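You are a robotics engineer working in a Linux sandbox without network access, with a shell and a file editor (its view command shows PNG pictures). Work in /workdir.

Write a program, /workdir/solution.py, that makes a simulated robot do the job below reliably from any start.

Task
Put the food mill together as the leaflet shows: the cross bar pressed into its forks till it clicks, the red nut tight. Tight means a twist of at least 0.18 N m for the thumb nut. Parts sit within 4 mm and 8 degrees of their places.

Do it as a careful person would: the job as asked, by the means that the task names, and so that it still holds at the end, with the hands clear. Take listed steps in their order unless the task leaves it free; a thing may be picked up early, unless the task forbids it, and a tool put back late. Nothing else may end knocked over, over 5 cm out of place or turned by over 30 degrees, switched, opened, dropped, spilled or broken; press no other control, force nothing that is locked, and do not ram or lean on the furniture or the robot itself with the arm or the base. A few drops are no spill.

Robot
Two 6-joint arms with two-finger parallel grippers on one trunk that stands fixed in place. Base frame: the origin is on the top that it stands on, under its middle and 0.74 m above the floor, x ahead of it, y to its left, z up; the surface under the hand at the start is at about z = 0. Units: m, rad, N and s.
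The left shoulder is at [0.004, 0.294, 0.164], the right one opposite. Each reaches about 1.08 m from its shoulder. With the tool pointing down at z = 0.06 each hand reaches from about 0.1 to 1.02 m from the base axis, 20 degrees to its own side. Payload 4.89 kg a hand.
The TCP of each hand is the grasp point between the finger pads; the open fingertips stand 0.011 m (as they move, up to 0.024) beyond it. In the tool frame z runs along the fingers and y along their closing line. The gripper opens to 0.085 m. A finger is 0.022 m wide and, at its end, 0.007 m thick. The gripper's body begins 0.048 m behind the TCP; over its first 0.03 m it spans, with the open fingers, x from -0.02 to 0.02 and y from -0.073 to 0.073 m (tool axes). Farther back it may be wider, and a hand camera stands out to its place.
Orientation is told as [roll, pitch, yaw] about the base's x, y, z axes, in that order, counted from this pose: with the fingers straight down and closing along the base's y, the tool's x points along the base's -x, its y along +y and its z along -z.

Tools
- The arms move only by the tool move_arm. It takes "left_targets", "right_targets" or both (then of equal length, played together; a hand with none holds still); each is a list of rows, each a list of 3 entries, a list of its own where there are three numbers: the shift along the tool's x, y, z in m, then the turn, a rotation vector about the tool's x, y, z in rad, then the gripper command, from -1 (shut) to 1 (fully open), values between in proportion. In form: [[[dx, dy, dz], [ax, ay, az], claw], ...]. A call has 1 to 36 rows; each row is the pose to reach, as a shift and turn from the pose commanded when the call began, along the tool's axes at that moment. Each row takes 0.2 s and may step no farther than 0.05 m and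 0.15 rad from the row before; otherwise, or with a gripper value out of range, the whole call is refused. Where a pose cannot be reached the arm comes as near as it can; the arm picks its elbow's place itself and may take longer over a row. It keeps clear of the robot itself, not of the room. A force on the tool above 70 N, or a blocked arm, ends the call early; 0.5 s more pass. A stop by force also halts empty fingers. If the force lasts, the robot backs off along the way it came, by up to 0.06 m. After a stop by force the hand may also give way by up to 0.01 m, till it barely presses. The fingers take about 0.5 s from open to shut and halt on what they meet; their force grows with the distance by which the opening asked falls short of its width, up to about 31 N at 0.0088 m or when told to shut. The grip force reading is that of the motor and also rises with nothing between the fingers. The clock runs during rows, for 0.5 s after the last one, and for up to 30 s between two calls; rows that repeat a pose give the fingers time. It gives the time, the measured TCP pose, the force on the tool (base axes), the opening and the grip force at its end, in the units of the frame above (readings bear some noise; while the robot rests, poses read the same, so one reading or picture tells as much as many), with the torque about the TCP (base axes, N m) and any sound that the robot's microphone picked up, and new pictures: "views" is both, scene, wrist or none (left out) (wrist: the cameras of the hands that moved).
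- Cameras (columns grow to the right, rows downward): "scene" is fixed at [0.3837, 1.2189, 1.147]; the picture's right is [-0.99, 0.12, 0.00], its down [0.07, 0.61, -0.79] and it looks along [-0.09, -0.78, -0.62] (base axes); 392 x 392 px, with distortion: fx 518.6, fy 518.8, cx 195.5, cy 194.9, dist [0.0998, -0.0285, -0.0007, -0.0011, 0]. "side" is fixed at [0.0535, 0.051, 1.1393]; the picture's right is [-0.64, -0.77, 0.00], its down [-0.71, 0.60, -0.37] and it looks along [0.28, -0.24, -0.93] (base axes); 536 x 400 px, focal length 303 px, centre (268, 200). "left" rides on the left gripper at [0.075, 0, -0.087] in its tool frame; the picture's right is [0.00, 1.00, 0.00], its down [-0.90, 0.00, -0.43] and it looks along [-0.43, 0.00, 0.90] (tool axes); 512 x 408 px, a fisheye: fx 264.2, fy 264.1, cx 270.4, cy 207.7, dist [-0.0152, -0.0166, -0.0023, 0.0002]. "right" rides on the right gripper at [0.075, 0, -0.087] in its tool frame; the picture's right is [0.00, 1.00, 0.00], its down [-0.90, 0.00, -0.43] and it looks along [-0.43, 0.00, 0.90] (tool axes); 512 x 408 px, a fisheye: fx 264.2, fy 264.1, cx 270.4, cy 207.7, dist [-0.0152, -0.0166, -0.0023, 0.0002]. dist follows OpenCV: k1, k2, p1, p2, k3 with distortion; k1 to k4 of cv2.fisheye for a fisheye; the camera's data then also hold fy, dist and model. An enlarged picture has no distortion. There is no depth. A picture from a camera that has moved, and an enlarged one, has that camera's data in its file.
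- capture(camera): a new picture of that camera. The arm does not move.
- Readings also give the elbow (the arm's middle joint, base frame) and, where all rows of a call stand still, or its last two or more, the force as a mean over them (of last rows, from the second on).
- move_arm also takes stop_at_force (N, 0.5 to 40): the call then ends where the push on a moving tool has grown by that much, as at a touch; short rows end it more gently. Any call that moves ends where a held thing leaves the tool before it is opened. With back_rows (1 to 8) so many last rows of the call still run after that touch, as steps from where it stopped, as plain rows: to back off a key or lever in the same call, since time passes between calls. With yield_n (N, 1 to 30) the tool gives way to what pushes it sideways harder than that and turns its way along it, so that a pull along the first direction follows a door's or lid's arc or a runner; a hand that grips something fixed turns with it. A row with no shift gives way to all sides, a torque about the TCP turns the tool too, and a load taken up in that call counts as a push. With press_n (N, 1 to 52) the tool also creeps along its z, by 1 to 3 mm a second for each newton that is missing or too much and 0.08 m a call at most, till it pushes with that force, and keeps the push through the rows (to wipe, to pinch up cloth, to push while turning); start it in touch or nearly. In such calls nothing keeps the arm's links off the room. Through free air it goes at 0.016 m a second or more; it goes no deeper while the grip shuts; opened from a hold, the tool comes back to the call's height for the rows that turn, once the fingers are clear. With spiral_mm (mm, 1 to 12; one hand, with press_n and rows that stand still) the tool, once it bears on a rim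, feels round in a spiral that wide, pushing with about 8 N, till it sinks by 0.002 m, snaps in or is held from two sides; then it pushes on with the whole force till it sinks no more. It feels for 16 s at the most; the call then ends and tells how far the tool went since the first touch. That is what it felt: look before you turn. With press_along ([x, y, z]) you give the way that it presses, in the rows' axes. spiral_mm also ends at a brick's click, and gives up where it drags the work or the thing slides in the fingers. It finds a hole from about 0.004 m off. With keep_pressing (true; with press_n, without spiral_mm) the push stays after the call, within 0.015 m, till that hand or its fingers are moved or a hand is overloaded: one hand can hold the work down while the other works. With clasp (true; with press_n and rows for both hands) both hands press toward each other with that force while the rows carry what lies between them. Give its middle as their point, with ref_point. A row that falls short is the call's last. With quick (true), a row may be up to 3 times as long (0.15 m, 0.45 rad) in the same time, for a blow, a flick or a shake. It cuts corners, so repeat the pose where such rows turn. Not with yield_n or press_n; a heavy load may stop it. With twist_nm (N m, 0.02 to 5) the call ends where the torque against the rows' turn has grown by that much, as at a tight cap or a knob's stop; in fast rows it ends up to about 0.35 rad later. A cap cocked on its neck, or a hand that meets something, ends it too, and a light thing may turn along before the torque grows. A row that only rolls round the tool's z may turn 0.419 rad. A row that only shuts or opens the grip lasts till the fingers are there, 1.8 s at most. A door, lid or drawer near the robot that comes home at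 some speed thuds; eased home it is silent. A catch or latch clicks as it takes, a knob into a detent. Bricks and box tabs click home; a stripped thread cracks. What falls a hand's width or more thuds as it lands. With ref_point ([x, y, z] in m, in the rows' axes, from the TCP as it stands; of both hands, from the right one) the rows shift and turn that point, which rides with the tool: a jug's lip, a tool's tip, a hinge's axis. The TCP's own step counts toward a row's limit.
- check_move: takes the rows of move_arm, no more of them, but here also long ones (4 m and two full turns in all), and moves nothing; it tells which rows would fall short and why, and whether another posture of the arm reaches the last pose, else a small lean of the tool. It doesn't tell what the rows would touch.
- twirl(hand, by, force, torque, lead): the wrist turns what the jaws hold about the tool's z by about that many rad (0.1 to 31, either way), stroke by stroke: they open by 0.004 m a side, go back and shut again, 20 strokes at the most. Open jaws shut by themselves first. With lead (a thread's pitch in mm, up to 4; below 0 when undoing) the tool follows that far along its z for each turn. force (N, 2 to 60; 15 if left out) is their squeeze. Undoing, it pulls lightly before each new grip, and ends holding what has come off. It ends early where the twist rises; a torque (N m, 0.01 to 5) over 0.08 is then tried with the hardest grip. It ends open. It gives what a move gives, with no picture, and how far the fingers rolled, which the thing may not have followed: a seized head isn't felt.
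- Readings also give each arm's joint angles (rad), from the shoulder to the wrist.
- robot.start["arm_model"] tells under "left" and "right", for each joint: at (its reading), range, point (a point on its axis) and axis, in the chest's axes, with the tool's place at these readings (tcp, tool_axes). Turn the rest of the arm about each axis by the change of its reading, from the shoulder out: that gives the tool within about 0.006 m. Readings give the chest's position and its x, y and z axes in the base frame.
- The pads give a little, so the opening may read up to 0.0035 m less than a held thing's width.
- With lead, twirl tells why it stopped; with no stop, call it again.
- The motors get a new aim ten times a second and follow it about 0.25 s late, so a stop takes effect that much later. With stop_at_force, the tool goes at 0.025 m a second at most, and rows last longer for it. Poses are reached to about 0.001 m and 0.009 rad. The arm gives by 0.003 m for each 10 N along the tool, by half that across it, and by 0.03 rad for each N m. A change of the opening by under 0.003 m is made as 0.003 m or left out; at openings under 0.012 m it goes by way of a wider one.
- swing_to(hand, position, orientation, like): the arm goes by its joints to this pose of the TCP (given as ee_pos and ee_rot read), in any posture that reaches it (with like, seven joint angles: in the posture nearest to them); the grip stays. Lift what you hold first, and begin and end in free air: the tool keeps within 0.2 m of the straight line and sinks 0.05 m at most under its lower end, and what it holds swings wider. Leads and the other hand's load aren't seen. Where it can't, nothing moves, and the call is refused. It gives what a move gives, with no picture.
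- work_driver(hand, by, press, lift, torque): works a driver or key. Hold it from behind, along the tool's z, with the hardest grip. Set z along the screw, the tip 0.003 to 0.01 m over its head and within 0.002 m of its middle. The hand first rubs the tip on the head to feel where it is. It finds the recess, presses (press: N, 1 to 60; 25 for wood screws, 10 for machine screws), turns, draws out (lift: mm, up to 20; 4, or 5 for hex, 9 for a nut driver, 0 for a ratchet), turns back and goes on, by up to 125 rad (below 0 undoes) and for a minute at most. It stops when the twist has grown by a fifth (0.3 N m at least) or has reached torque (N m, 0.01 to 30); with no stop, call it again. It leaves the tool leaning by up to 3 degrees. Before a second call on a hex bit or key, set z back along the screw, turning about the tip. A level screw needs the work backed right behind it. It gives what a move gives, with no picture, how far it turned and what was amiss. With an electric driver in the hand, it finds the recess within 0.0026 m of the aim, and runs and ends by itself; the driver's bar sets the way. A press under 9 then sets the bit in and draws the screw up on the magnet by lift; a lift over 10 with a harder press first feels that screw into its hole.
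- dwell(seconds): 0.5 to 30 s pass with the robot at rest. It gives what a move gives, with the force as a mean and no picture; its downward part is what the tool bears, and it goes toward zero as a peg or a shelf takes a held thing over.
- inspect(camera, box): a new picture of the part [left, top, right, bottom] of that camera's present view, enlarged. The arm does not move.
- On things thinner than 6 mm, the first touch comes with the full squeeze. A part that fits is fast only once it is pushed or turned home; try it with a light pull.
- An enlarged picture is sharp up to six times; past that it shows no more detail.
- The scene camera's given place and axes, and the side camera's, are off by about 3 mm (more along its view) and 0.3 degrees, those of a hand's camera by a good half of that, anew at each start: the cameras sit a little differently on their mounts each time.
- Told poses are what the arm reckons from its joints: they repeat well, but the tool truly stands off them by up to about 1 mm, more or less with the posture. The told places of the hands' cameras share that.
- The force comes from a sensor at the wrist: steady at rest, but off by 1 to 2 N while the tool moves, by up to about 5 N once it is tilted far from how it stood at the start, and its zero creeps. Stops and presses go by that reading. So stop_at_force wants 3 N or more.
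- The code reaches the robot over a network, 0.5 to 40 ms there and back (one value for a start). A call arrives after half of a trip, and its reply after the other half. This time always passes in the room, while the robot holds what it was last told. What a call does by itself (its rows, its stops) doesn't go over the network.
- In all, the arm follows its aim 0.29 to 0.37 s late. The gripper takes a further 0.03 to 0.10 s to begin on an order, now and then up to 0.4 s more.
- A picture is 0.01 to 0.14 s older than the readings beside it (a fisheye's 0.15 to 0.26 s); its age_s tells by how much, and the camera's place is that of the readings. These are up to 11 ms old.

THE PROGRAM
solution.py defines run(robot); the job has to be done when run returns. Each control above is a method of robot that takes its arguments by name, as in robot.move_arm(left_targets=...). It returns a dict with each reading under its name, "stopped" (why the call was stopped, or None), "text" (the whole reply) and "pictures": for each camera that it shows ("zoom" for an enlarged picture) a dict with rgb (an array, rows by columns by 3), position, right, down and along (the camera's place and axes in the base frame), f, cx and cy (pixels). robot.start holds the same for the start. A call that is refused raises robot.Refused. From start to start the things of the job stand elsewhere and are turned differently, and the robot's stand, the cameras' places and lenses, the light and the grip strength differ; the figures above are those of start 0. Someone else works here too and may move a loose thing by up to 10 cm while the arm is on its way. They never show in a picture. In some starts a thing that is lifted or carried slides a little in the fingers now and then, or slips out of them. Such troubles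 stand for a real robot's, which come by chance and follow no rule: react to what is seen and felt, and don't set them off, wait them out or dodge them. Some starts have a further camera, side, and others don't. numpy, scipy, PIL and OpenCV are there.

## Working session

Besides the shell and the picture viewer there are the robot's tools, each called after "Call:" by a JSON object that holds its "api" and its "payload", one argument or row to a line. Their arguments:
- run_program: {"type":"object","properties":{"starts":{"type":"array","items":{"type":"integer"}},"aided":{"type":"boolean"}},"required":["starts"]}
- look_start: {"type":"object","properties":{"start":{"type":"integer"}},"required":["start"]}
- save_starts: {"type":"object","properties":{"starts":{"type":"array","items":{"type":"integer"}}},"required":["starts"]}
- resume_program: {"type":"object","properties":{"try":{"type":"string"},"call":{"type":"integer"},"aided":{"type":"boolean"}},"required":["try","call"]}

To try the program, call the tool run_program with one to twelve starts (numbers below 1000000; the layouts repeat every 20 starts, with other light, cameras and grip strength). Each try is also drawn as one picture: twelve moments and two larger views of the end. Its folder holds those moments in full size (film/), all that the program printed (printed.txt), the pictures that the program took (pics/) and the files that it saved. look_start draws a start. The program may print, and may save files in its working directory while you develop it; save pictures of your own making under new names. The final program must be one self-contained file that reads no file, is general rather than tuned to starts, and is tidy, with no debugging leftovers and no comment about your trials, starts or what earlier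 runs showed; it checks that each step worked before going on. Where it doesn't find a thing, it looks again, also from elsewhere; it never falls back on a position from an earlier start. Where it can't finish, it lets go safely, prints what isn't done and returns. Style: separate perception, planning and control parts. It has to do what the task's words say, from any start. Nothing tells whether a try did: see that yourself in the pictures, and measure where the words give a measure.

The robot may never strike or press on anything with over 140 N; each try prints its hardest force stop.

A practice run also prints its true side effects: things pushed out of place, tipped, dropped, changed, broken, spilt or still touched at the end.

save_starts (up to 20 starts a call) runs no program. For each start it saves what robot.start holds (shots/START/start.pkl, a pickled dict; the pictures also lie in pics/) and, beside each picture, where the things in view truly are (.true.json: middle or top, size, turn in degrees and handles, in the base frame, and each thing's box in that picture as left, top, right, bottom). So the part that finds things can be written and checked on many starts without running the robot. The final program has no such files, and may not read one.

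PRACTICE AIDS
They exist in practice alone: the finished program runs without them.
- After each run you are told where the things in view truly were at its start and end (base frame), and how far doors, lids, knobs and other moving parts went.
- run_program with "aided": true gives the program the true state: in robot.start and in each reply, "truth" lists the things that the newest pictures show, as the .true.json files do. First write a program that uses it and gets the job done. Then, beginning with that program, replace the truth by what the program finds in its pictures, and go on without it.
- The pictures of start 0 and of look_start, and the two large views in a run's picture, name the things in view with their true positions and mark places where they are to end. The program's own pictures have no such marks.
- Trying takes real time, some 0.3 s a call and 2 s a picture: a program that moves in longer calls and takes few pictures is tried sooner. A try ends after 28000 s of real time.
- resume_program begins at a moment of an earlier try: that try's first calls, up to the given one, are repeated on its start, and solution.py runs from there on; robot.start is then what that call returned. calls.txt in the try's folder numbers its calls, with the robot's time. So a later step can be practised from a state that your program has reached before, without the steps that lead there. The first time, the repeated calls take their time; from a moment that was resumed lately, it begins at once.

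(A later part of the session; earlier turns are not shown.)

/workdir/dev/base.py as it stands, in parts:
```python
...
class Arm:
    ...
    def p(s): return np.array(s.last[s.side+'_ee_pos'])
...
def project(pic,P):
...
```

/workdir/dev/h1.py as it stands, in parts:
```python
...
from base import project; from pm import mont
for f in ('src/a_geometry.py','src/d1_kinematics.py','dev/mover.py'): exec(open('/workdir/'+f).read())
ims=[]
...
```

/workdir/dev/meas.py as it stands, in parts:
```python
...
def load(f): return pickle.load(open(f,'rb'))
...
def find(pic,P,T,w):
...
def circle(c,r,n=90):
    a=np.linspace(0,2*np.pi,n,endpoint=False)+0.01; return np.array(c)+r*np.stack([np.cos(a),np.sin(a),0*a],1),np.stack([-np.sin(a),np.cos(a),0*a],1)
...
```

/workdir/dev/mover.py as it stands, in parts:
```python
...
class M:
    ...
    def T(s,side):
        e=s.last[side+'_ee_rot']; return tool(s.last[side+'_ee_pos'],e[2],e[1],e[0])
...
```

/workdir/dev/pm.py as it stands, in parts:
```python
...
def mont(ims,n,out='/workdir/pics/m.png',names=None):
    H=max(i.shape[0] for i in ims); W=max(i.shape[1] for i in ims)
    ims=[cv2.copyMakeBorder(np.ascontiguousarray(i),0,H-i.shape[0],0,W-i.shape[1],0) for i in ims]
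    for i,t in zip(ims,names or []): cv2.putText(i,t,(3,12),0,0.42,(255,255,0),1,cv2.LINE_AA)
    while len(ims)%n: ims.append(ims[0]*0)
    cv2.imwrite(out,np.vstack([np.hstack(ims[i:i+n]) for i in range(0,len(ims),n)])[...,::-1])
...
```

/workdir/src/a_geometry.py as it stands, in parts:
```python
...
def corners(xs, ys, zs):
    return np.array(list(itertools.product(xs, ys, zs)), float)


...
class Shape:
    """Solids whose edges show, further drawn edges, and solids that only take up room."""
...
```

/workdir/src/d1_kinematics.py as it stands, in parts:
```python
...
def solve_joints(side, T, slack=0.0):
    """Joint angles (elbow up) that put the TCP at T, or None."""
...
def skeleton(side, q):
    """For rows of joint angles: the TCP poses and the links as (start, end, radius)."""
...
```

View /workdir/pics/m.png

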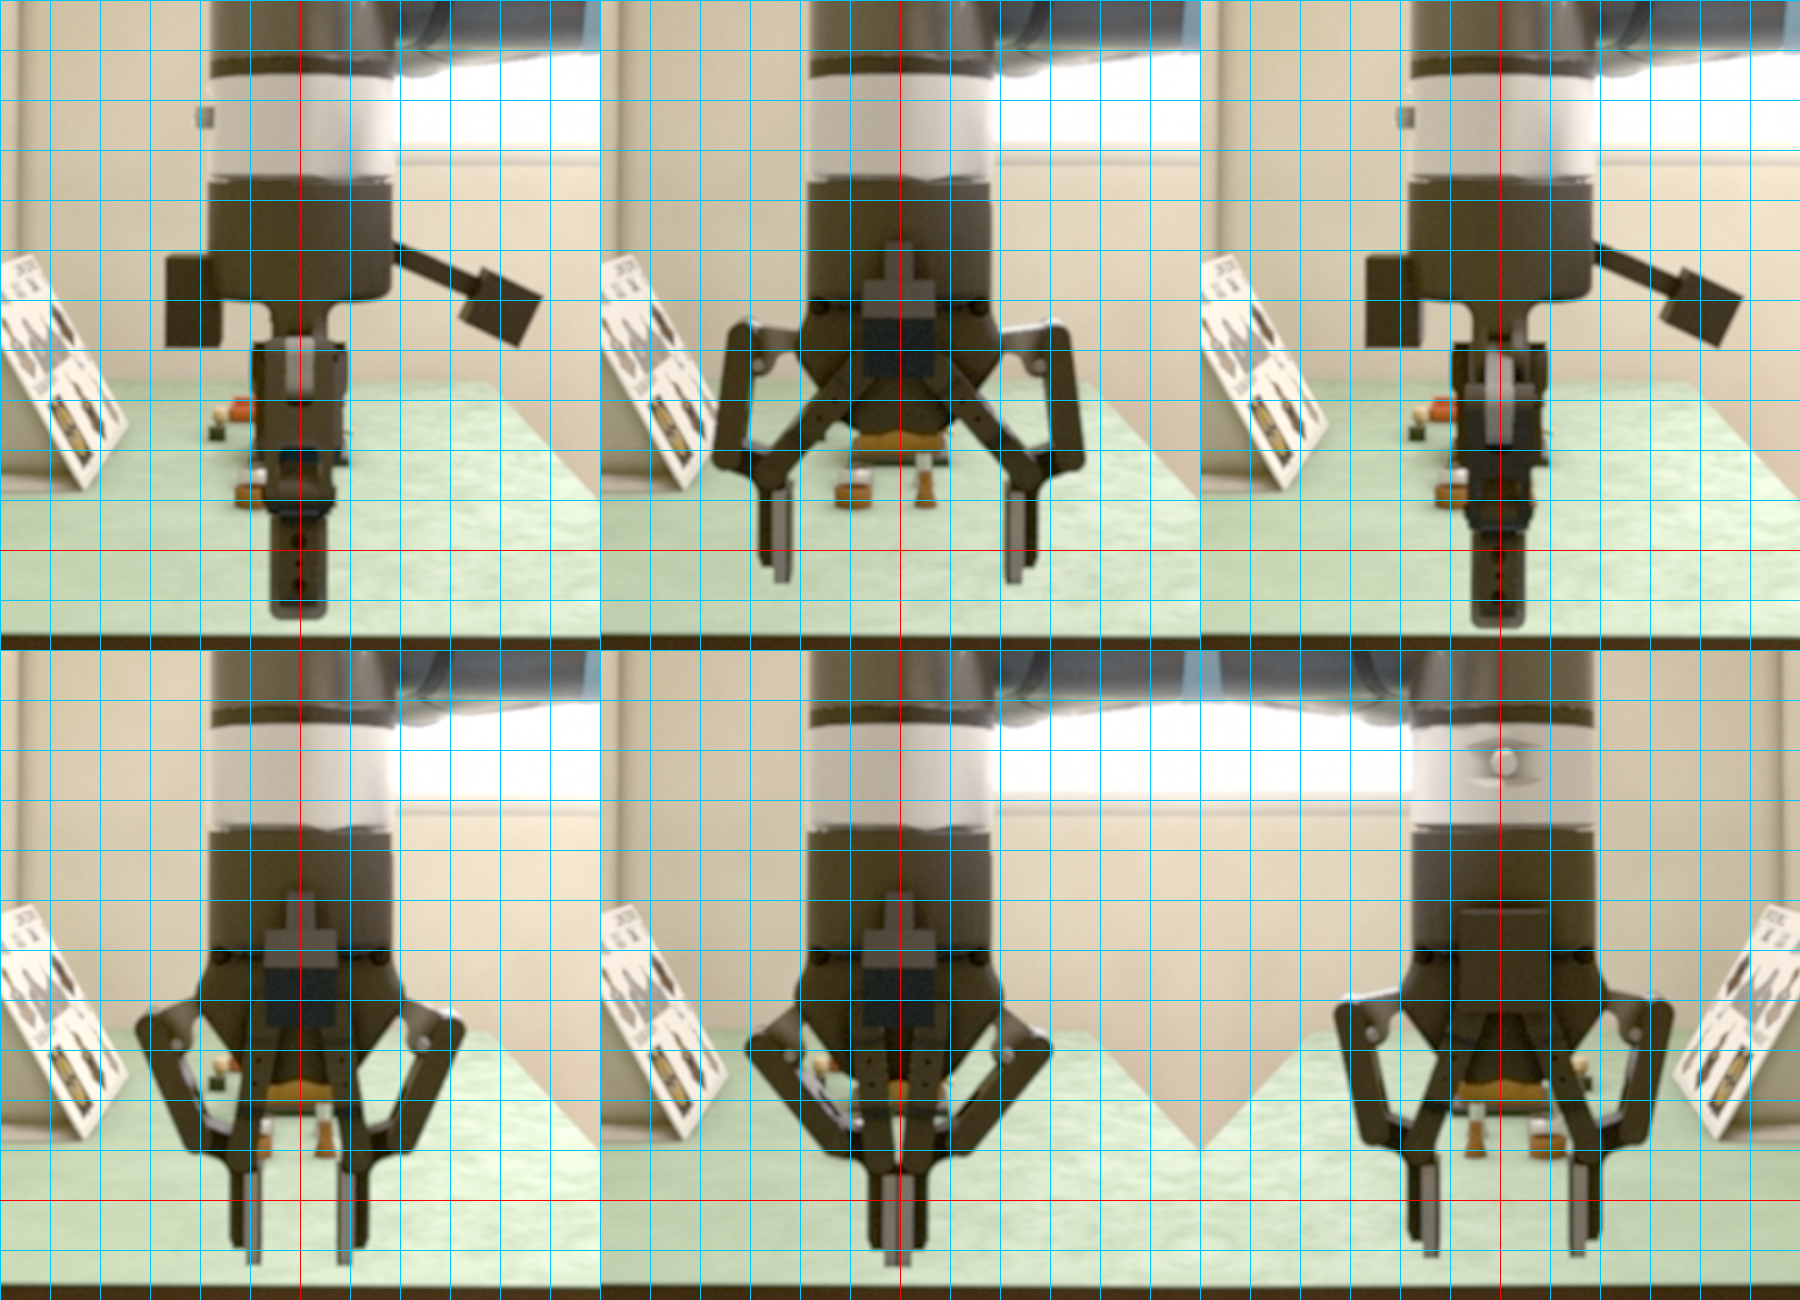

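```bash
cd /workdir; cat > src/b1_hand.py <<'E'

def tip_reach(opening):
    """How far the fingertips stand beyond the TCP."""
    return np.sqrt(0.057 ** 2 - (opening / 2 - 0.006) ** 2) - 0.033


@functools.lru_cache(None)
def hand_shape(opening_mm):
    """The gripper in the tool frame, as it blocks the hand camera's view."""
    opening = opening_mm / 1000
    inner, tip, knuckle = opening / 2, tip_reach(opening), -0.06 - 0.3 * opening
    pad = corners((-0.0118, 0.0118), (inner - 0.0002, inner + 0.0078), (tip - 0.04, tip + 0.001))
    back = corners((-0.01, 0.01), (inner + 0.004, inner + 0.014), (tip - 0.04, tip - 0.004))
    links = np.vstack([corners((-0.015, 0.015), (inner + 0.001, inner + 0.02), [tip - 0.036]),
                       corners((-0.021, 0.021), (inner, inner + 0.034), [tip - 0.045]),
                       corners((-0.021, 0.021), [0.004], [-0.07]),
                       corners((-0.021, 0.021), [0.064 + 0.1 * opening], (knuckle + 0.006, knuckle - 0.01))])
    palm = corners((-0.021, 0.021), (-0.03, 0.03), (-0.1, -0.045))
    return Shape(plain=[palm] + [p * (1, s, 1) for p in (pad, back, links) for s in (1, -1)])


def hand_spheres(opening):
    """The gripper in the tool frame as rows of x, y, z and radius."""
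    inner, tip, knuckle = opening / 2, tip_reach(opening), -0.064 - 0.22 * opening
    finger = [(x, inner + 0.004, tip - 0.0045, 0.0045) for x in (-0.007, 0, 0.007)]
    finger += [(x, inner + 0.0065, tip - z, 0.007) for x in (-0.005, 0.005) for z in (0.012, 0.021, 0.03)]
    finger += [(0, inner + 0.008, tip - 0.046, 0.015), (0, inner + 0.021, tip - 0.054, 0.016),
               (0, inner / 2 + 0.037, (tip - 0.054 + knuckle) / 2, 0.02), (0, 0.05 + 0.06 * opening, knuckle, 0.021)]
    body = [(0, 0, -0.075, 0.03), (-0.042, 0, -0.099, 0.028), (0.08, 0, -0.097, 0.023), (0.052, 0, -0.112, 0.012)]
    return np.vstack([body, finger, np.array(finger) * (1, -1, 1, 1)])

E
cat > dev/k2.py <<'E'
import pickle
for f in ('src/a_geometry.py','src/b1_hand.py','src/d1_kinematics.py'): exec(open('/workdir/'+f).read())
np.set_printoptions(precision=3,suppress=True,linewidth=200)
def segd(P,a,b):
    d=(b-a)[:,None]; t=(((P-a[:,None])*d).sum(-1)/(d*d).sum(-1)).clip(0,1); return np.linalg.norm(P-a[:,None]-t[...,None]*d,axis=-1)
o=pickle.load(open('/workdir/runs/018_start4/checks.pkl','rb'))
rows=[]
for w,Ts,t in o:
    q=np.array([solve_joints('left',T,0.3) for T in Ts]); T,L=skeleton('left',q); H=hand_spheres(0.0425*(w+1))
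    hp=np.einsum('nij,kj->nki',T[:,:3,:3],H[:,:3])+T[:,None,:3,3]
    groups={'fing':(hp[:,4:],H[4:,3]),'body':(hp[:,:2],H[:2,3]),'cam':(hp[:,2:4],H[2:4,3])}
    for k in (4,5,6,7):
        a,b,r=L[k]; s=np.linspace(0.6 if k==4 else 0,1,6); groups['L%d'%k]=(a[:,None]+s[None,:,None]*(b-a)[:,None],r)
    D={}
    for g,(P,r) in groups.items():
        for k in (0,1,2):
            a,b,R=L[k]; D[g,k]=(segd(P,a,b)-r-R).min(1)
    m=re.search(r'row (\d+)',t); first=int(m.group(1))-1 if m else None
    rows.append((first,D,q,t))
keys=list(rows[0][1])
print('min over OK rows')
for k in keys: print(k,np.sort([r[1][k][:(r[0] if r[0] is not None else 30)].min() for r in rows])[:6])
for first,D,q,t in rows:
    if first is not None:
        ks=sorted(keys,key=lambda k:D[k][first])[:3]; print(first,[(k,round(D[k][first],3)) for k in ks],q[first][[2,4]],t[t.find('(')+8:][:35] if 'body' not in t else '')
E
python dev/k2.py | sed 's/np.float64//g' | head -90
```

```text
min over OK rows
('fing', 0) [0.022 0.026 0.026 0.029 0.031 0.033]
('fing', 1) [0.008 0.01  0.011 0.013 0.013 0.014]
('fing', 2) [0.03  0.03  0.031 0.032 0.033 0.033]
('body', 0) [0.052 0.054 0.055 0.056 0.06  0.062]
('body', 1) [0.018 0.034 0.038 0.039 0.041 0.041]
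('body', 2) [0.034 0.051 0.052 0.053 0.054 0.054]
('cam', 0) [0.02  0.032 0.035 0.038 0.047 0.048]
('cam', 1) [0.007 0.011 0.014 0.014 0.015 0.017]
('cam', 2) [0.027 0.028 0.028 0.028 0.028 0.029]
('L4', 0) [0.039 0.04  0.04  0.04  0.041 0.041]
('L4', 1) [0.054 0.055 0.055 0.057 0.057 0.058]
('L4', 2) [0.065 0.065 0.066 0.066 0.066 0.066]
('L5', 0) [0.039 0.04  0.04  0.041 0.041 0.042]
('L5', 1) [0.05  0.051 0.052 0.053 0.054 0.054]
('L5', 2) [0.048 0.049 0.05  0.052 0.052 0.052]
('L6', 0) [0.086 0.087 0.087 0.087 0.088 0.088]
('L6', 1) [0.039 0.04  0.044 0.044 0.045 0.045]
('L6', 2) [0.034 0.035 0.037 0.038 0.039 0.039]
('L7', 0) [0.063 0.063 0.064 0.068 0.069 0.069]
('L7', 1) [0.038 0.044 0.045 0.045 0.046 0.047]
('L7', 2) [0.05  0.055 0.057 0.058 0.058 0.058]
29 [(('fing', 1), (0.018)), (('fing', 2), (0.03)), (('body', 1), (0.047))] [2.671 1.802] 
29 [(('fing', 1), (0.025)), (('fing', 2), (0.035)), (('body', 1), (0.071))] [2.386 1.557] 
29 [(('fing', 1), (0.007)), (('fing', 2), (0.028)), (('body', 1), (0.066))] [2.332 1.35 ] 
29 [(('body', 1), (0.052)), (('L6', 2), (0.057)), (('L4', 0), (0.059))] [2.726 1.273] 
22 [(('fing', 1), (0.018)), (('fing', 2), (0.029)), (('body', 1), (0.083))] [2.293 1.493] 
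19 [(('fing', 1), (0.055)), (('fing', 2), (0.067)), (('cam', 1), (0.074))] [2.478 1.57 ] 
27 [(('cam', 1), (0.011)), (('cam', 2), (0.022)), (('L4', 0), (0.06))] [2.716 1.593] 
24 [(('fing', 1), (0.016)), (('fing', 2), (0.026)), (('L7', 1), (0.056))] [2.593 1.57 ] 
29 [(('cam', 0), (0.031)), (('cam', 1), (0.032)), (('L4', 0), (0.032))] [2.792 1.986] 
17 [(('fing', 1), (0.026)), (('fing', 2), (0.036)), (('body', 1), (0.068))] [2.402 1.556] 
27 [(('cam', 1), (0.012)), (('cam', 2), (0.023)), (('L7', 1), (0.063))] [2.621 1.629] 
29 [(('fing', 1), (0.045)), (('fing', 0), (0.051)), (('fing', 2), (0.086))] [2.292 1.915] 
28 [(('fing', 1), (0.041)), (('fing', 0), (0.053)), (('fing', 2), (0.071))] [2.353 1.861] 
23 [(('fing', 1), (0.009)), (('fing', 2), (0.025)), (('body', 1), (0.072))] [2.315 1.413] 
26 [(('fing', 1), (0.078)), (('fing', 2), (0.089)), (('fing', 0), (0.116))] [2.332 1.49 ]  joint 6 at its end (1 is at the sh
29 [(('cam', 1), (0.035)), (('fing', 0), (0.039)), (('cam', 0), (0.04))] [2.682 2.03 ] 
27 [(('fing', 1), (0.026)), (('fing', 2), (0.036)), (('cam', 1), (0.062))] [2.422 1.571] 
25 [(('cam', 1), (0.01)), (('cam', 2), (0.021)), (('L7', 1), (0.059))] [2.616 1.626] 
28 [(('fing', 1), (0.02)), (('fing', 2), (0.031)), (('body', 1), (0.079))] [2.331 1.496] 
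25 [(('fing', 1), (0.008)), (('cam', 1), (0.015)), (('fing', 2), (0.026))] [2.617 1.571] 
18 [(('fing', 1), (0.02)), (('fing', 2), (0.03)), (('body', 1), (0.087))] [2.276 1.54 ] 
23 [(('fing', 1), (0.012)), (('fing', 2), (0.024)), (('body', 1), (0.048))] [2.571 1.57 ] 
26 [(('body', 1), (0.052)), (('fing', 1), (0.052)), (('L4', 0), (0.058))] [2.719 1.689] 
25 [(('fing', 1), (0.014)), (('fing', 2), (0.033)), (('fing', 0), (0.054))] [2.331 1.706] 
29 [(('cam', 1), (0.011)), (('fing', 1), (0.016)), (('cam', 0), (0.025))] [2.601 1.801] 
29 [(('fing', 1), (0.019)), (('fing', 2), (0.03)), (('body', 1), (0.078))] [2.333 1.606] 
23 [(('fing', 1), (0.01)), (('fing', 2), (0.02)), (('body', 1), (0.049))] [2.571 1.57 ] 
28 [(('L4', 2), (0.142)), (('fing', 0), (0.142)), (('fing', 1), (0.146))] [2.19  2.067] 
26 [(('cam', 1), (0.01)), (('cam', 2), (0.026)), (('cam', 0), (0.058))] [2.625 1.687] 
19 [(('fing', 1), (0.017)), (('fing', 2), (0.027)), (('fing', 0), (0.074))] [2.276 1.603] 
17 [(('fing', 1), (0.02)), (('fing', 2), (0.031)), (('body', 1), (0.062))] [2.412 1.627] 
25 [(('fing', 1), (0.006)), (('fing', 2), (0.027)), (('fing', 0), (0.043))] [2.65 1.79] 
27 [(('fing', 1), (0.006)), (('fing', 2), (0.033)), (('fing', 0), (0.037))] [2.706 1.797] 
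23 [(('fing', 1), (0.051)), (('fing', 2), (0.061)), (('cam', 1), (0.086))] [2.363 1.57 ] 
28 [(('fing', 1), (0.038)), (('fing', 2), (0.048)), (('cam', 1), (0.067))] [2.437 1.571] 
26 [(('fing', 1), (0.009)), (('fing', 2), (0.031)), (('fing', 0), (0.049))] [2.38  1.722] 
28 [(('fing', 1), (0.019)), (('fing', 2), (0.029)), (('L7', 1), (0.052))] [2.674 1.571] 
20 [(('cam', 1), (0.051)), (('cam', 2), (0.064)), (('fing', 1), (0.064))] [2.501 1.57 ] 
25 [(('cam', 1), (0.021)), (('fing', 1), (0.026)), (('cam', 2), (0.029))] [2.536 1.488] 
29 [(('body', 1), (0.033)), (('fing', 0), (0.042)), (('body', 2), (0.05))] [2.661 1.776] 
26 [(('L4', 2), (0.119)), (('fing', 1), (0.128)), (('fing', 2), (0.138))] [2.377 1.778]  joint 6 at its end (1 is at the sh
28 [(('fing', 1), (0.027)), (('fing', 2), (0.037)), (('body', 1), (0.062))] [2.437 1.571] 
26 [(('cam', 1), (0.006)), (('cam', 2), (0.02)), (('fing', 1), (0.027))] [2.588 1.498] 
25 [(('cam', 1), (0.011)), (('cam', 2), (0.023)), (('fing', 1), (0.053))] [2.613 1.571] 
25 [(('fing', 1), (0.07)), (('fing', 2), (0.081)), (('L4', 2), (0.091))] [2.584 1.571]  joint 6 at its end (1 is at the sh
27 [(('fing', 0), (0.06)), (('fing', 1), (0.064)), (('body', 0), (0.099))] [2.515 2.053] 
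27 [(('fing', 1), (0.05)), (('fing', 2), (0.064)), (('body', 1), (0.068))] [2.638 1.571]  joint 6 at its end (1 is at the sh
24 [(('fing', 1), (0.022)), (('fing', 2), (0.033)), (('fing', 0), (0.077))] [2.34  1.616] 
23 [(('fing', 1), (0.067)), (('fing', 2), (0.077)), (('body', 1), (0.087))] [2.574 1.705] 
27 [(('fing', 1), (0.007)), (('fing', 2), (0.033)), (('fing', 0), (0.037))] [2.423 1.803] 
27 [(('fing', 1), (0.057)), (('body', 1), (0.061)), (('fing', 2), (0.07))] [2.568 1.482] 
29 [(('cam', 1), (0.014)), (('cam', 2), (0.03)), (('cam', 0), (0.058))] [2.676 1.68 ] 
25 [(('cam', 1), (0.01)), (('cam', 2), (0.021)), (('L7', 1), (0.069))] [2.687 1.526] 
22 [(('fing', 1), (0.012)), (('fing', 2), (0.025)), (('fing', 0), (0.067))] [2.307 1.546] 
21 [(('fing', 1), (0.016)), (('fing', 2), (0.027)), (('fing', 0), (0.077))] [2.293 1.513] 
29 [(('cam', 1), (0.015)), (('cam', 2), (0.028)), (('cam', 0), (0.069))] [2.667 1.631] 
28 [(('L4', 2), (0.125)), (('fing', 0), (0.154)), (('fing', 1), (0.173))] [2.332 1.846] 
19 [(('fing', 1), (0.027)), (('fing', 2), (0.038)), (('body', 1), (0.071))] [2.477 1.57 ] 
29 [(('L6', 2), (0.029)), (('L4', 0), (0.03)), (('L5', 0), (0.03))] [2.798 1.817] 
24 [(('fing', 1), (0.025)), (('fing', 2), (0.035)), (('body', 1), (0.09))] [2.285 1.468] 
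29 [(('fing', 1), (0.067)), (('fing', 2), (0.077)), (('cam', 1), (0.078))] [2.439 1.571] 
29 [(('fing', 1), (0.023)), (('fing', 2), (0.037)), (('fing', 0), (0.07))] [2.4  1.72] 
26 [(('cam', 1), (0.013)), (('cam', 2), (0.028)), (('cam', 0), (0.062))] [2.702 1.625] 
28 [(('fing', 1), (0.024)), (('fing', 2), (0.036)), (('fing', 0), (0.067))] [2.437 1.571] 
27 [(('cam', 1), (0.009)), (('cam', 2), (0.02)), (('L7', 1), (0.066))] [2.659 1.599] 
26 [(('fing', 1), (0.012)), (('fing', 2), (0.033)), (('fing', 0), (0.05))] [2.395 1.773] 
28 [(('cam', 1), (0.02)), (('cam', 2), (0.033)), (('L6', 2), (0.06))] [2.718 1.611] 
28 [(('fing', 0), (0.015)), (('fing', 1), (0.023)), (('body', 0), (0.061))] [2.536 2.073] 
```

```bash
cd /workdir; cat >> dev/k2.py <<'E'
print('----')
ok7=[]
for (first,D,q,t),(w,Ts,_) in zip(rows,o):
    ok7.append(q[:first,5][np.abs(q[:first,5]).argmax()])
    if first is not None:
        m=min(D[k][first] for k in keys if k[0] in('fing','cam'))
        if m>0.03: print(w,first,round(m,3),q[first],Ts[first][:3,3],t[t.find('(')+8:][:75])
print(np.sort(ok7)[:10],np.sort(ok7)[-10:])
E
python dev/k2.py | sed 's/np.float64//g' | sed -n '/----/,$p'
```

```text
----
-1 29 0.061 [ 0.646 -0.337  2.726  1.952  1.273 -2.58 ] [0.032 0.184 0.027]  the arm would meet the robot's body; short by 0.016 m and 5.707 rad; anoth
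-1 19 0.055 [-0.717 -0.955  2.478  1.523  1.57   0.899] [0.257 0.414 0.186]  the arm would meet the robot's body; short by 0.006 m and 0.052 rad; no cl
-1 29 0.031 [-0.783 -0.403  2.792  2.06   1.986 -0.869] [0.174 0.482 0.027]  the arm would meet the robot's body; short by 0.007 m and 0.017 rad; no cl
-1 29 0.045 [-0.548 -0.427  2.292  1.144  1.915  2.775] [0.193 0.44  0.2  ]  the arm would meet the robot's body; short by 0.004 m and 3.875 rad; anoth
-1 28 0.041 [-0.808 -0.69   2.353  1.243  1.861  2.482] [0.187 0.459 0.203]  the arm would meet the robot's body; short by 0.005 m and 4.66 rad; anothe
-1 26 0.078 [ 0.622 -0.737  2.332  1.373  1.49  -2.538] [0.093 0.207 0.212]  joint 6 at its end (1 is at the shoulder); short by 0.004 m and 0.768 rad;
-1 29 0.035 [ 0.751 -0.13   2.682  1.89   2.03  -0.517] [0.121 0.327 0.027]  the arm would meet the robot's body; short by 0.009 m and 0.035 rad; no cl
-1 26 0.052 [-0.892 -0.573  2.719  1.942  1.689  2.343] [0.235 0.469 0.052]  the arm would meet the robot's body; short by 0.008 m and 4.625 rad; no cl
-1 28 0.142 [ 1.464 -0.25   2.19   1.338  2.067 -0.586] [0.065 0.197 0.202]  the arm would meet the robot's body; short by 0.007 m and 0.052 rad; no cl
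-1 23 0.051 [-0.695 -1.045  2.363  1.318  1.57  -0.062] [0.232 0.389 0.233]  the arm would meet the robot's body; short by 0.006 m and 0.035 rad; no cl
-1 28 0.038 [-0.683 -1.078  2.437  1.359  1.571  0.718] [0.229 0.385 0.205]  the arm would meet the robot's body; short by 0.004 m and 0.035 rad; no cl
-1 20 0.051 [-0.939 -0.945  2.501  1.556  1.57   0.455] [0.255 0.46  0.177]  the arm would meet the robot's body; short by 0.009 m and 0.052 rad; no cl
-1 29 0.042 [ 0.245 -0.148  2.661  1.749  1.776  2.932] [0.113 0.319 0.027]  the arm would meet the robot's body; short by 0.003 m and 0.017 rad; no cl
-1 26 0.128 [-0.779 -0.275  2.377  1.675  1.778  2.431] [0.272 0.511 0.118]  joint 6 at its end (1 is at the shoulder); short by 0.003 m and 0.96 rad; 
-1 25 0.07 [-1.109 -0.739  2.584  1.845  1.571  2.097] [0.265 0.531 0.13 ]  joint 6 at its end (1 is at the shoulder); short by 0.003 m and 1.117 rad;
-1 27 0.06 [ 1.611 -0.958  2.515  1.638  2.053 -1.64 ] [0.032 0.26  0.208]  the arm would meet the robot's body; short by 0.005 m and 3.194 rad; anoth
-1 27 0.05 [ 1.029 -0.81   2.638  1.828  1.571 -2.184] [0.033 0.204 0.115]  joint 6 at its end (1 is at the shoulder); short by 0.003 m and 1.012 rad;
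0.0 23 0.067 [-0.956 -0.385  2.574  1.79   1.705  2.237] [0.235 0.491 0.071]  the arm would meet the robot's body; short by 0.008 m and 4.241 rad; anoth
0.0 27 0.057 [ 0.642 -0.673  2.568  1.667  1.482 -2.605] [0.087 0.206 0.114]  the arm would meet the robot's body; short by 0.011 m and 5.201 rad; anoth
0.0 28 0.154 [1.317 0.147 2.332 1.761 1.846 2.744] [0.051 0.185 0.034]  the arm would meet the robot's body; short by 0.01 m and 0.052 rad; no cle
0.0 29 0.067 [ 1.313 -0.427  2.798  2.282  1.817  1.92 ] [0.032 0.231 0.027]  the arm would meet the robot's body; short by 0.012 m and 0.017 rad; no cl
0.0 29 0.067 [-0.753 -0.924  2.439  1.515  1.571 -0.676] [0.263 0.426 0.2  ]  the arm would meet the robot's body; short by 0.006 m and 0.0 rad; no clea
0.0 27 0.041 [-0.84  -0.897  2.65   1.753  1.571  2.411] [0.262 0.445 0.116]  the arm would meet the robot's body; short by 0.006 m and 4.311 rad; no cl
0.0 25 0.059 [-0.985 -0.947  2.39   1.444  1.571 -2.037] [0.251 0.466 0.22 ]  the arm would meet the robot's body; short by 0.007 m and 0.035 rad; no cl
0.0 22 0.038 [-0.986 -0.944  2.546  1.602  1.57  -0.982] [0.253 0.469 0.159]  the arm would meet the robot's body; short by 0.007 m and 0.0 rad; no clea
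0.0 23 0.077 [-0.901 -0.555  2.244  1.284  1.681  2.28 ] [0.245 0.481 0.218]  joint 6 at its end (1 is at the shoulder); short by 0.002 m and 1.152 rad;
0.0 28 0.031 [-1.026 -0.276  2.713  1.699  1.368 -2.835] [0.244 0.37  0.032]  the arm would meet the robot's body; short by 0.01 m and 0.087 rad; no cle
0.0 22 0.055 [-1.169 -0.993  2.35   1.357  1.57  -0.689] [0.233 0.485 0.237]  the arm would meet the robot's body; short by 0.009 m and 0.035 rad; no cl
0.0 29 0.034 [ 0.301 -1.077  2.451  1.374  1.571 -2.878] [0.126 0.259 0.2  ]  the arm would meet the robot's body; short by 0.008 m and 5.707 rad; anoth
0.0 17 0.069 [-0.719 -0.942  2.475  1.653  1.673 -1.541] [0.265 0.454 0.202]  the arm would meet the robot's body; short by 0.005 m and 0.017 rad; no cl
0.0 29 0.048 [ 0.147 -0.422  2.798  2.376  1.571 -0.427] [0.236 0.259 0.027]  the arm would meet the robot's body; short by 0.012 m and 0.017 rad; no cl
0.0 25 0.088 [ 0.657 -0.572  2.499  1.706  1.517 -2.544] [0.114 0.192 0.127]  joint 6 at its end (1 is at the shoulder); short by 0.004 m and 0.75 rad; 
0.0 16 0.062 [-0.746 -0.929  2.408  1.479  1.57   1.049] [0.261 0.423 0.212]  the arm would meet the robot's body; short by 0.006 m and 0.07 rad; no cle
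0.0 26 0.101 [ 0.754 -0.363  2.639  2.056  1.485 -2.519] [0.094 0.175 0.05 ]  joint 6 at its end (1 is at the shoulder); short by 0.003 m and 0.785 rad;
[-2.893 -2.848 -2.824 -2.803 -2.789 -2.757 -2.744 -2.741 -2.684 -2.676] [2.83  2.84  2.849 2.853 2.865 2.892 2.896 2.91  2.922 2.945]
```

```bash
cd /workdir; cat > dev/mast.py <<'E'
import sys; sys.path.insert(0,'/workdir/dev')
from base import project; from pm import mont
import numpy as np,cv2,pickle
ims=[]
def draw(p,k=2):
    im=cv2.resize(p['rgb'],None,fx=k,fy=k,interpolation=cv2.INTER_CUBIC); im=(255*(im/255.)**0.7).astype(np.uint8)
    for x in np.arange(-0.3,0.11,0.1):
        for z in np.arange(0,1.01,0.1):
            u=project(p,[x,0,z])[0]*k
            if np.abs(u).max()<3000: cv2.circle(im,(int(u[0]),int(u[1])),2,(255,0,0) if abs(x)<1e-6 else (255,255,0),-1)
    return im
for s in (0,1,5,7): ims.append(draw(pickle.load(open(f'/workdir/shots/{s}/start.pkl','rb'))['pictures']['scene']))
ims.append(draw(pickle.load(open('/workdir/runs/013_start1/blk0.pkl','rb')),1.5)); ims.append(draw(pickle.load(open('/workdir/shots/2/start.pkl','rb'))['pictures']['side'],1.45))
mont(ims,3)
E
python dev/mast.py
```

```text
(no output)
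```

View /workdir/pics/m.png

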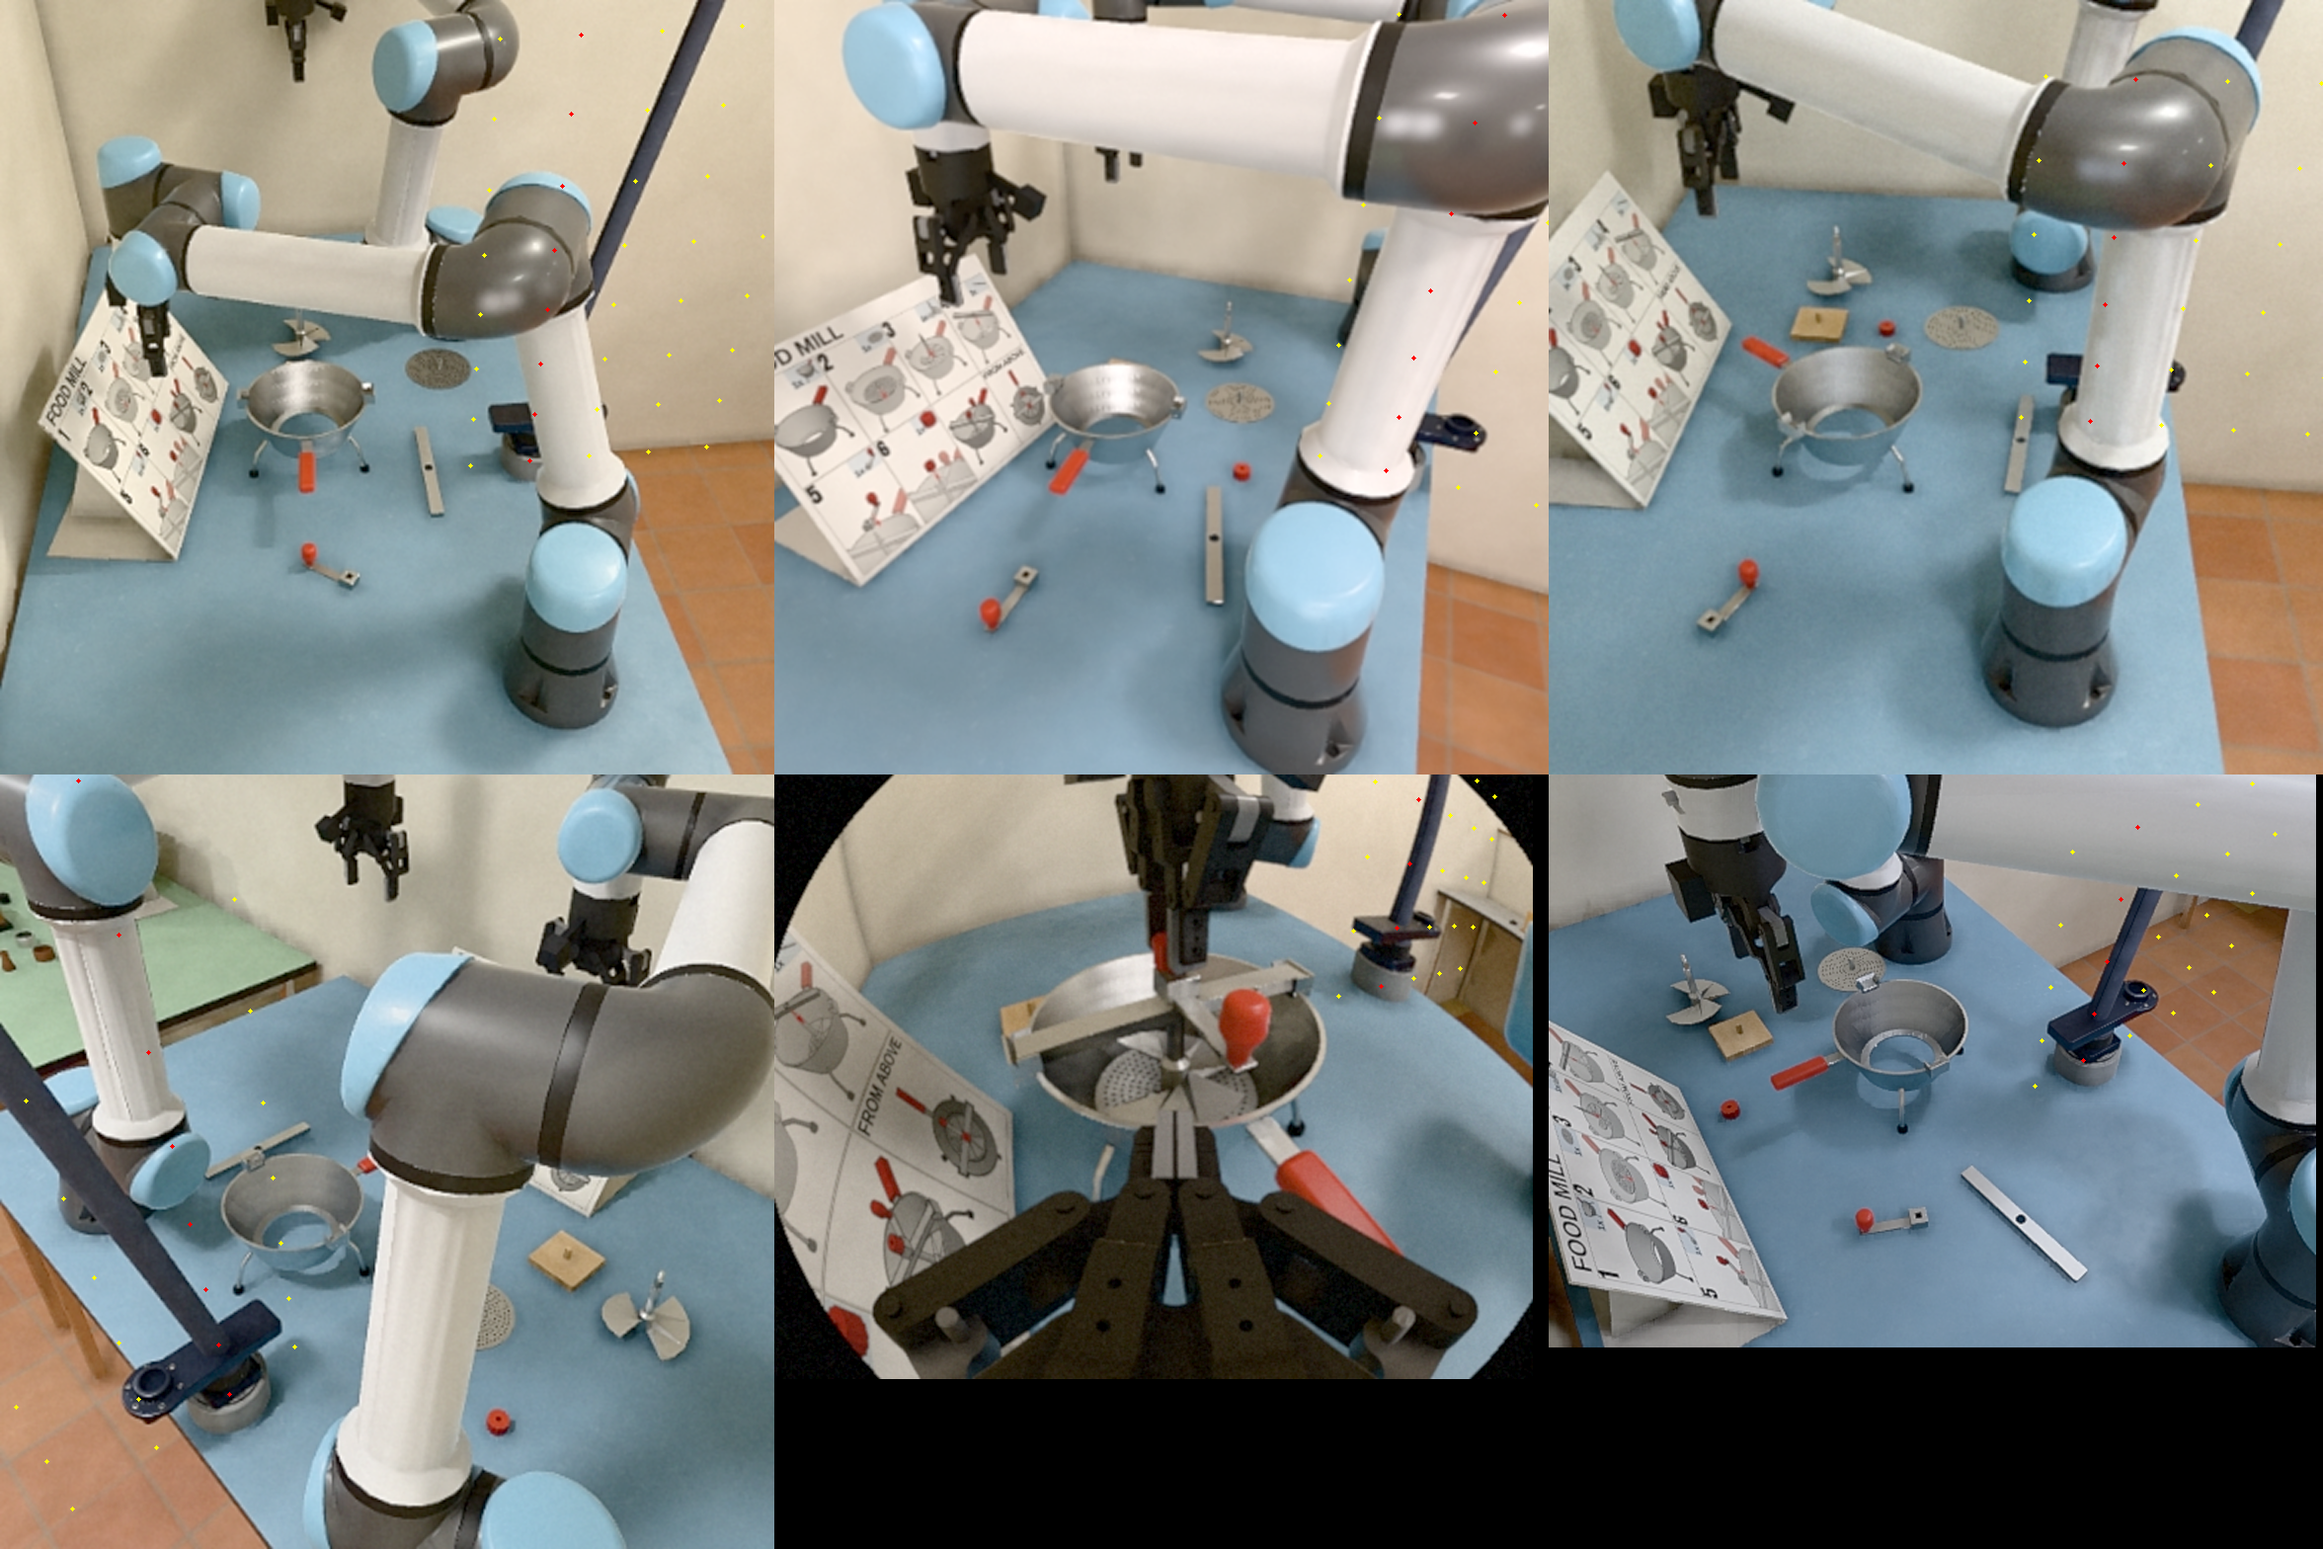

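```bash
cd /workdir; cat >> dev/k2.py <<'E'
print('====')
MAST=[((0,0,0),(0,0,0.07),0.047),((-0.1,0,0.097),(0.055,0,0.097),0.035),((0,0,0.1),(-0.17,0,1.1),0.02)]
okm=[];
for (first,D,q,t),(w,Ts,_) in zip(rows,o):
    T,L=skeleton('left',q); H=hand_spheres(0.0425*(w+1)); hp=np.einsum('nij,kj->nki',T[:,:3,:3],H[:,:3])+T[:,None,:3,3]
    P=[hp]+[a[:,None]+np.linspace(0,1,10)[None,:,None]*(b-a)[:,None] for a,b,r in L]; R=np.r_[H[:,3],np.repeat([l[2] for l in L],10)]; P=np.concatenate(P,1)
    dm=np.array([(segd(P,np.tile(a,(30,1)),np.tile(b,(30,1)))-R-r).min(1) for a,b,r in MAST])
    okm.append(dm[:,:first].min(1))
    if first is not None:
        m=min(D[k][first] for k in keys if k[0] in('fing','cam'))
        if m>0.03 and float(re.search(r'and ([\d.]+) rad',t).group(1))<0.3: print(w,first,round(m,3),dm[:,first],q[first],{k:round(D[k][first],3) for k in keys if D[k][first]<0.05})
print(np.sort(okm,0)[:8].T)
E
python dev/k2.py | sed 's/np.float64//g' | sed -n '/====/,$p'
```

```text
====
-1 19 0.055 [0.201 0.193 0.015] [-0.717 -0.955  2.478  1.523  1.57   0.899] {}
-1 29 0.031 [0.258 0.241 0.154] [-0.783 -0.403  2.792  2.06   1.986 -0.869] {('cam', 0): (0.031), ('cam', 1): (0.032), ('L4', 0): (0.032), ('L4', 1): (0.05), ('L5', 0): (0.033), ('L5', 1): (0.046), ('L5', 2): (0.044), ('L6', 1): (0.04), ('L6', 2): (0.033)}
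-1 29 0.035 [0.159 0.128 0.156] [ 0.751 -0.13   2.682  1.89   2.03  -0.517] {('fing', 0): (0.039), ('cam', 0): (0.04), ('cam', 1): (0.035)}
-1 28 0.142 [ 0.136  0.126 -0.008] [ 1.464 -0.25   2.19   1.338  2.067 -0.586] {}
-1 23 0.051 [0.184 0.176 0.027] [-0.695 -1.045  2.363  1.318  1.57  -0.062] {}
-1 28 0.038 [0.178 0.169 0.034] [-0.683 -1.078  2.437  1.359  1.571  0.718] {('fing', 1): (0.038), ('fing', 2): (0.048)}
-1 20 0.051 [ 0.205  0.191 -0.017] [-0.939 -0.945  2.501  1.556  1.57   0.455] {}
-1 29 0.042 [0.177 0.18  0.189] [ 0.245 -0.148  2.661  1.749  1.776  2.932] {('fing', 0): (0.042), ('body', 1): (0.033), ('body', 2): (0.05)}
0.0 28 0.154 [-0.003  0.014 -0.018] [1.317 0.147 2.332 1.761 1.846 2.744] {}
0.0 29 0.067 [0.114 0.115 0.126] [ 1.313 -0.427  2.798  2.282  1.817  1.92 ] {('L4', 0): (0.03), ('L4', 1): (0.047), ('L5', 0): (0.03), ('L5', 1): (0.043), ('L5', 2): (0.042), ('L6', 1): (0.035), ('L6', 2): (0.029)}
0.0 29 0.067 [0.206 0.197 0.006] [-0.753 -0.924  2.439  1.515  1.571 -0.676] {}
0.0 25 0.059 [ 0.207  0.191 -0.011] [-0.985 -0.947  2.39   1.444  1.571 -2.037] {}
0.0 22 0.038 [ 0.208  0.191 -0.01 ] [-0.986 -0.944  2.546  1.602  1.57  -0.982] {('fing', 1): (0.038)}
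0.0 28 0.031 [0.295 0.277 0.237] [-1.026 -0.276  2.713  1.699  1.368 -2.835] {('fing', 1): (0.031), ('fing', 2): (0.043), ('body', 1): (0.009), ('body', 2): (0.024), ('L7', 1): (0.031), ('L7', 2): (0.044)}
0.0 22 0.055 [ 0.207  0.184 -0.004] [-1.169 -0.993  2.35   1.357  1.57  -0.689] {}
0.0 17 0.069 [0.203 0.195 0.015] [-0.719 -0.942  2.475  1.653  1.673 -1.541] {}
0.0 29 0.048 [0.175 0.177 0.188] [ 0.147 -0.422  2.798  2.376  1.571 -0.427] {('cam', 1): (0.048), ('L4', 0): (0.029), ('L4', 1): (0.047), ('L5', 0): (0.03), ('L5', 1): (0.043), ('L5', 2): (0.042), ('L6', 1): (0.033), ('L6', 2): (0.028)}
0.0 16 0.062 [0.205 0.196 0.008] [-0.746 -0.929  2.408  1.479  1.57   1.049] {}
[[-0.003  0.031  0.04   0.051  0.053  0.053  0.054  0.061]
 [-0.01   0.02   0.039  0.042  0.042  0.047  0.048  0.05 ]
 [-0.014 -0.01  -0.01  -0.006 -0.002 -0.    -0.     0.003]]
```

```bash
cd /workdir; cat > dev/c1.py <<'E'
import sys,glob; sys.path.insert(0,'/workdir/dev')
from base import project; from pm import mont
import numpy as np,cv2,pickle
ims=[];names=[]
for d in sorted(glob.glob('/workdir/runs/01[67]_start*')):
    for side in ('left','right'):
        p=pickle.load(open(f'{d}/{side}0.pkl','rb')); im=cv2.GaussianBlur(p['rgb'].astype(np.float32),(0,0),0.8)+6
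        c=np.log(im[...,0]/im[...,2]); m=c[10:240,60:460]; c0=np.percentile(m,35)
        if side=='right' or int(d[-2:])%2: ims.append(cv2.applyColorMap(np.clip((c-c0+0.25)*255/1.25,0,255).astype(np.uint8),cv2.COLORMAP_TURBO)[:300,:,::-1]); names.append('%s %s %.2f'%(d[-2:],side,c0))
mont(ims[:24],4,names=names)
E
python dev/c1.py
```

```text
(no output)
```

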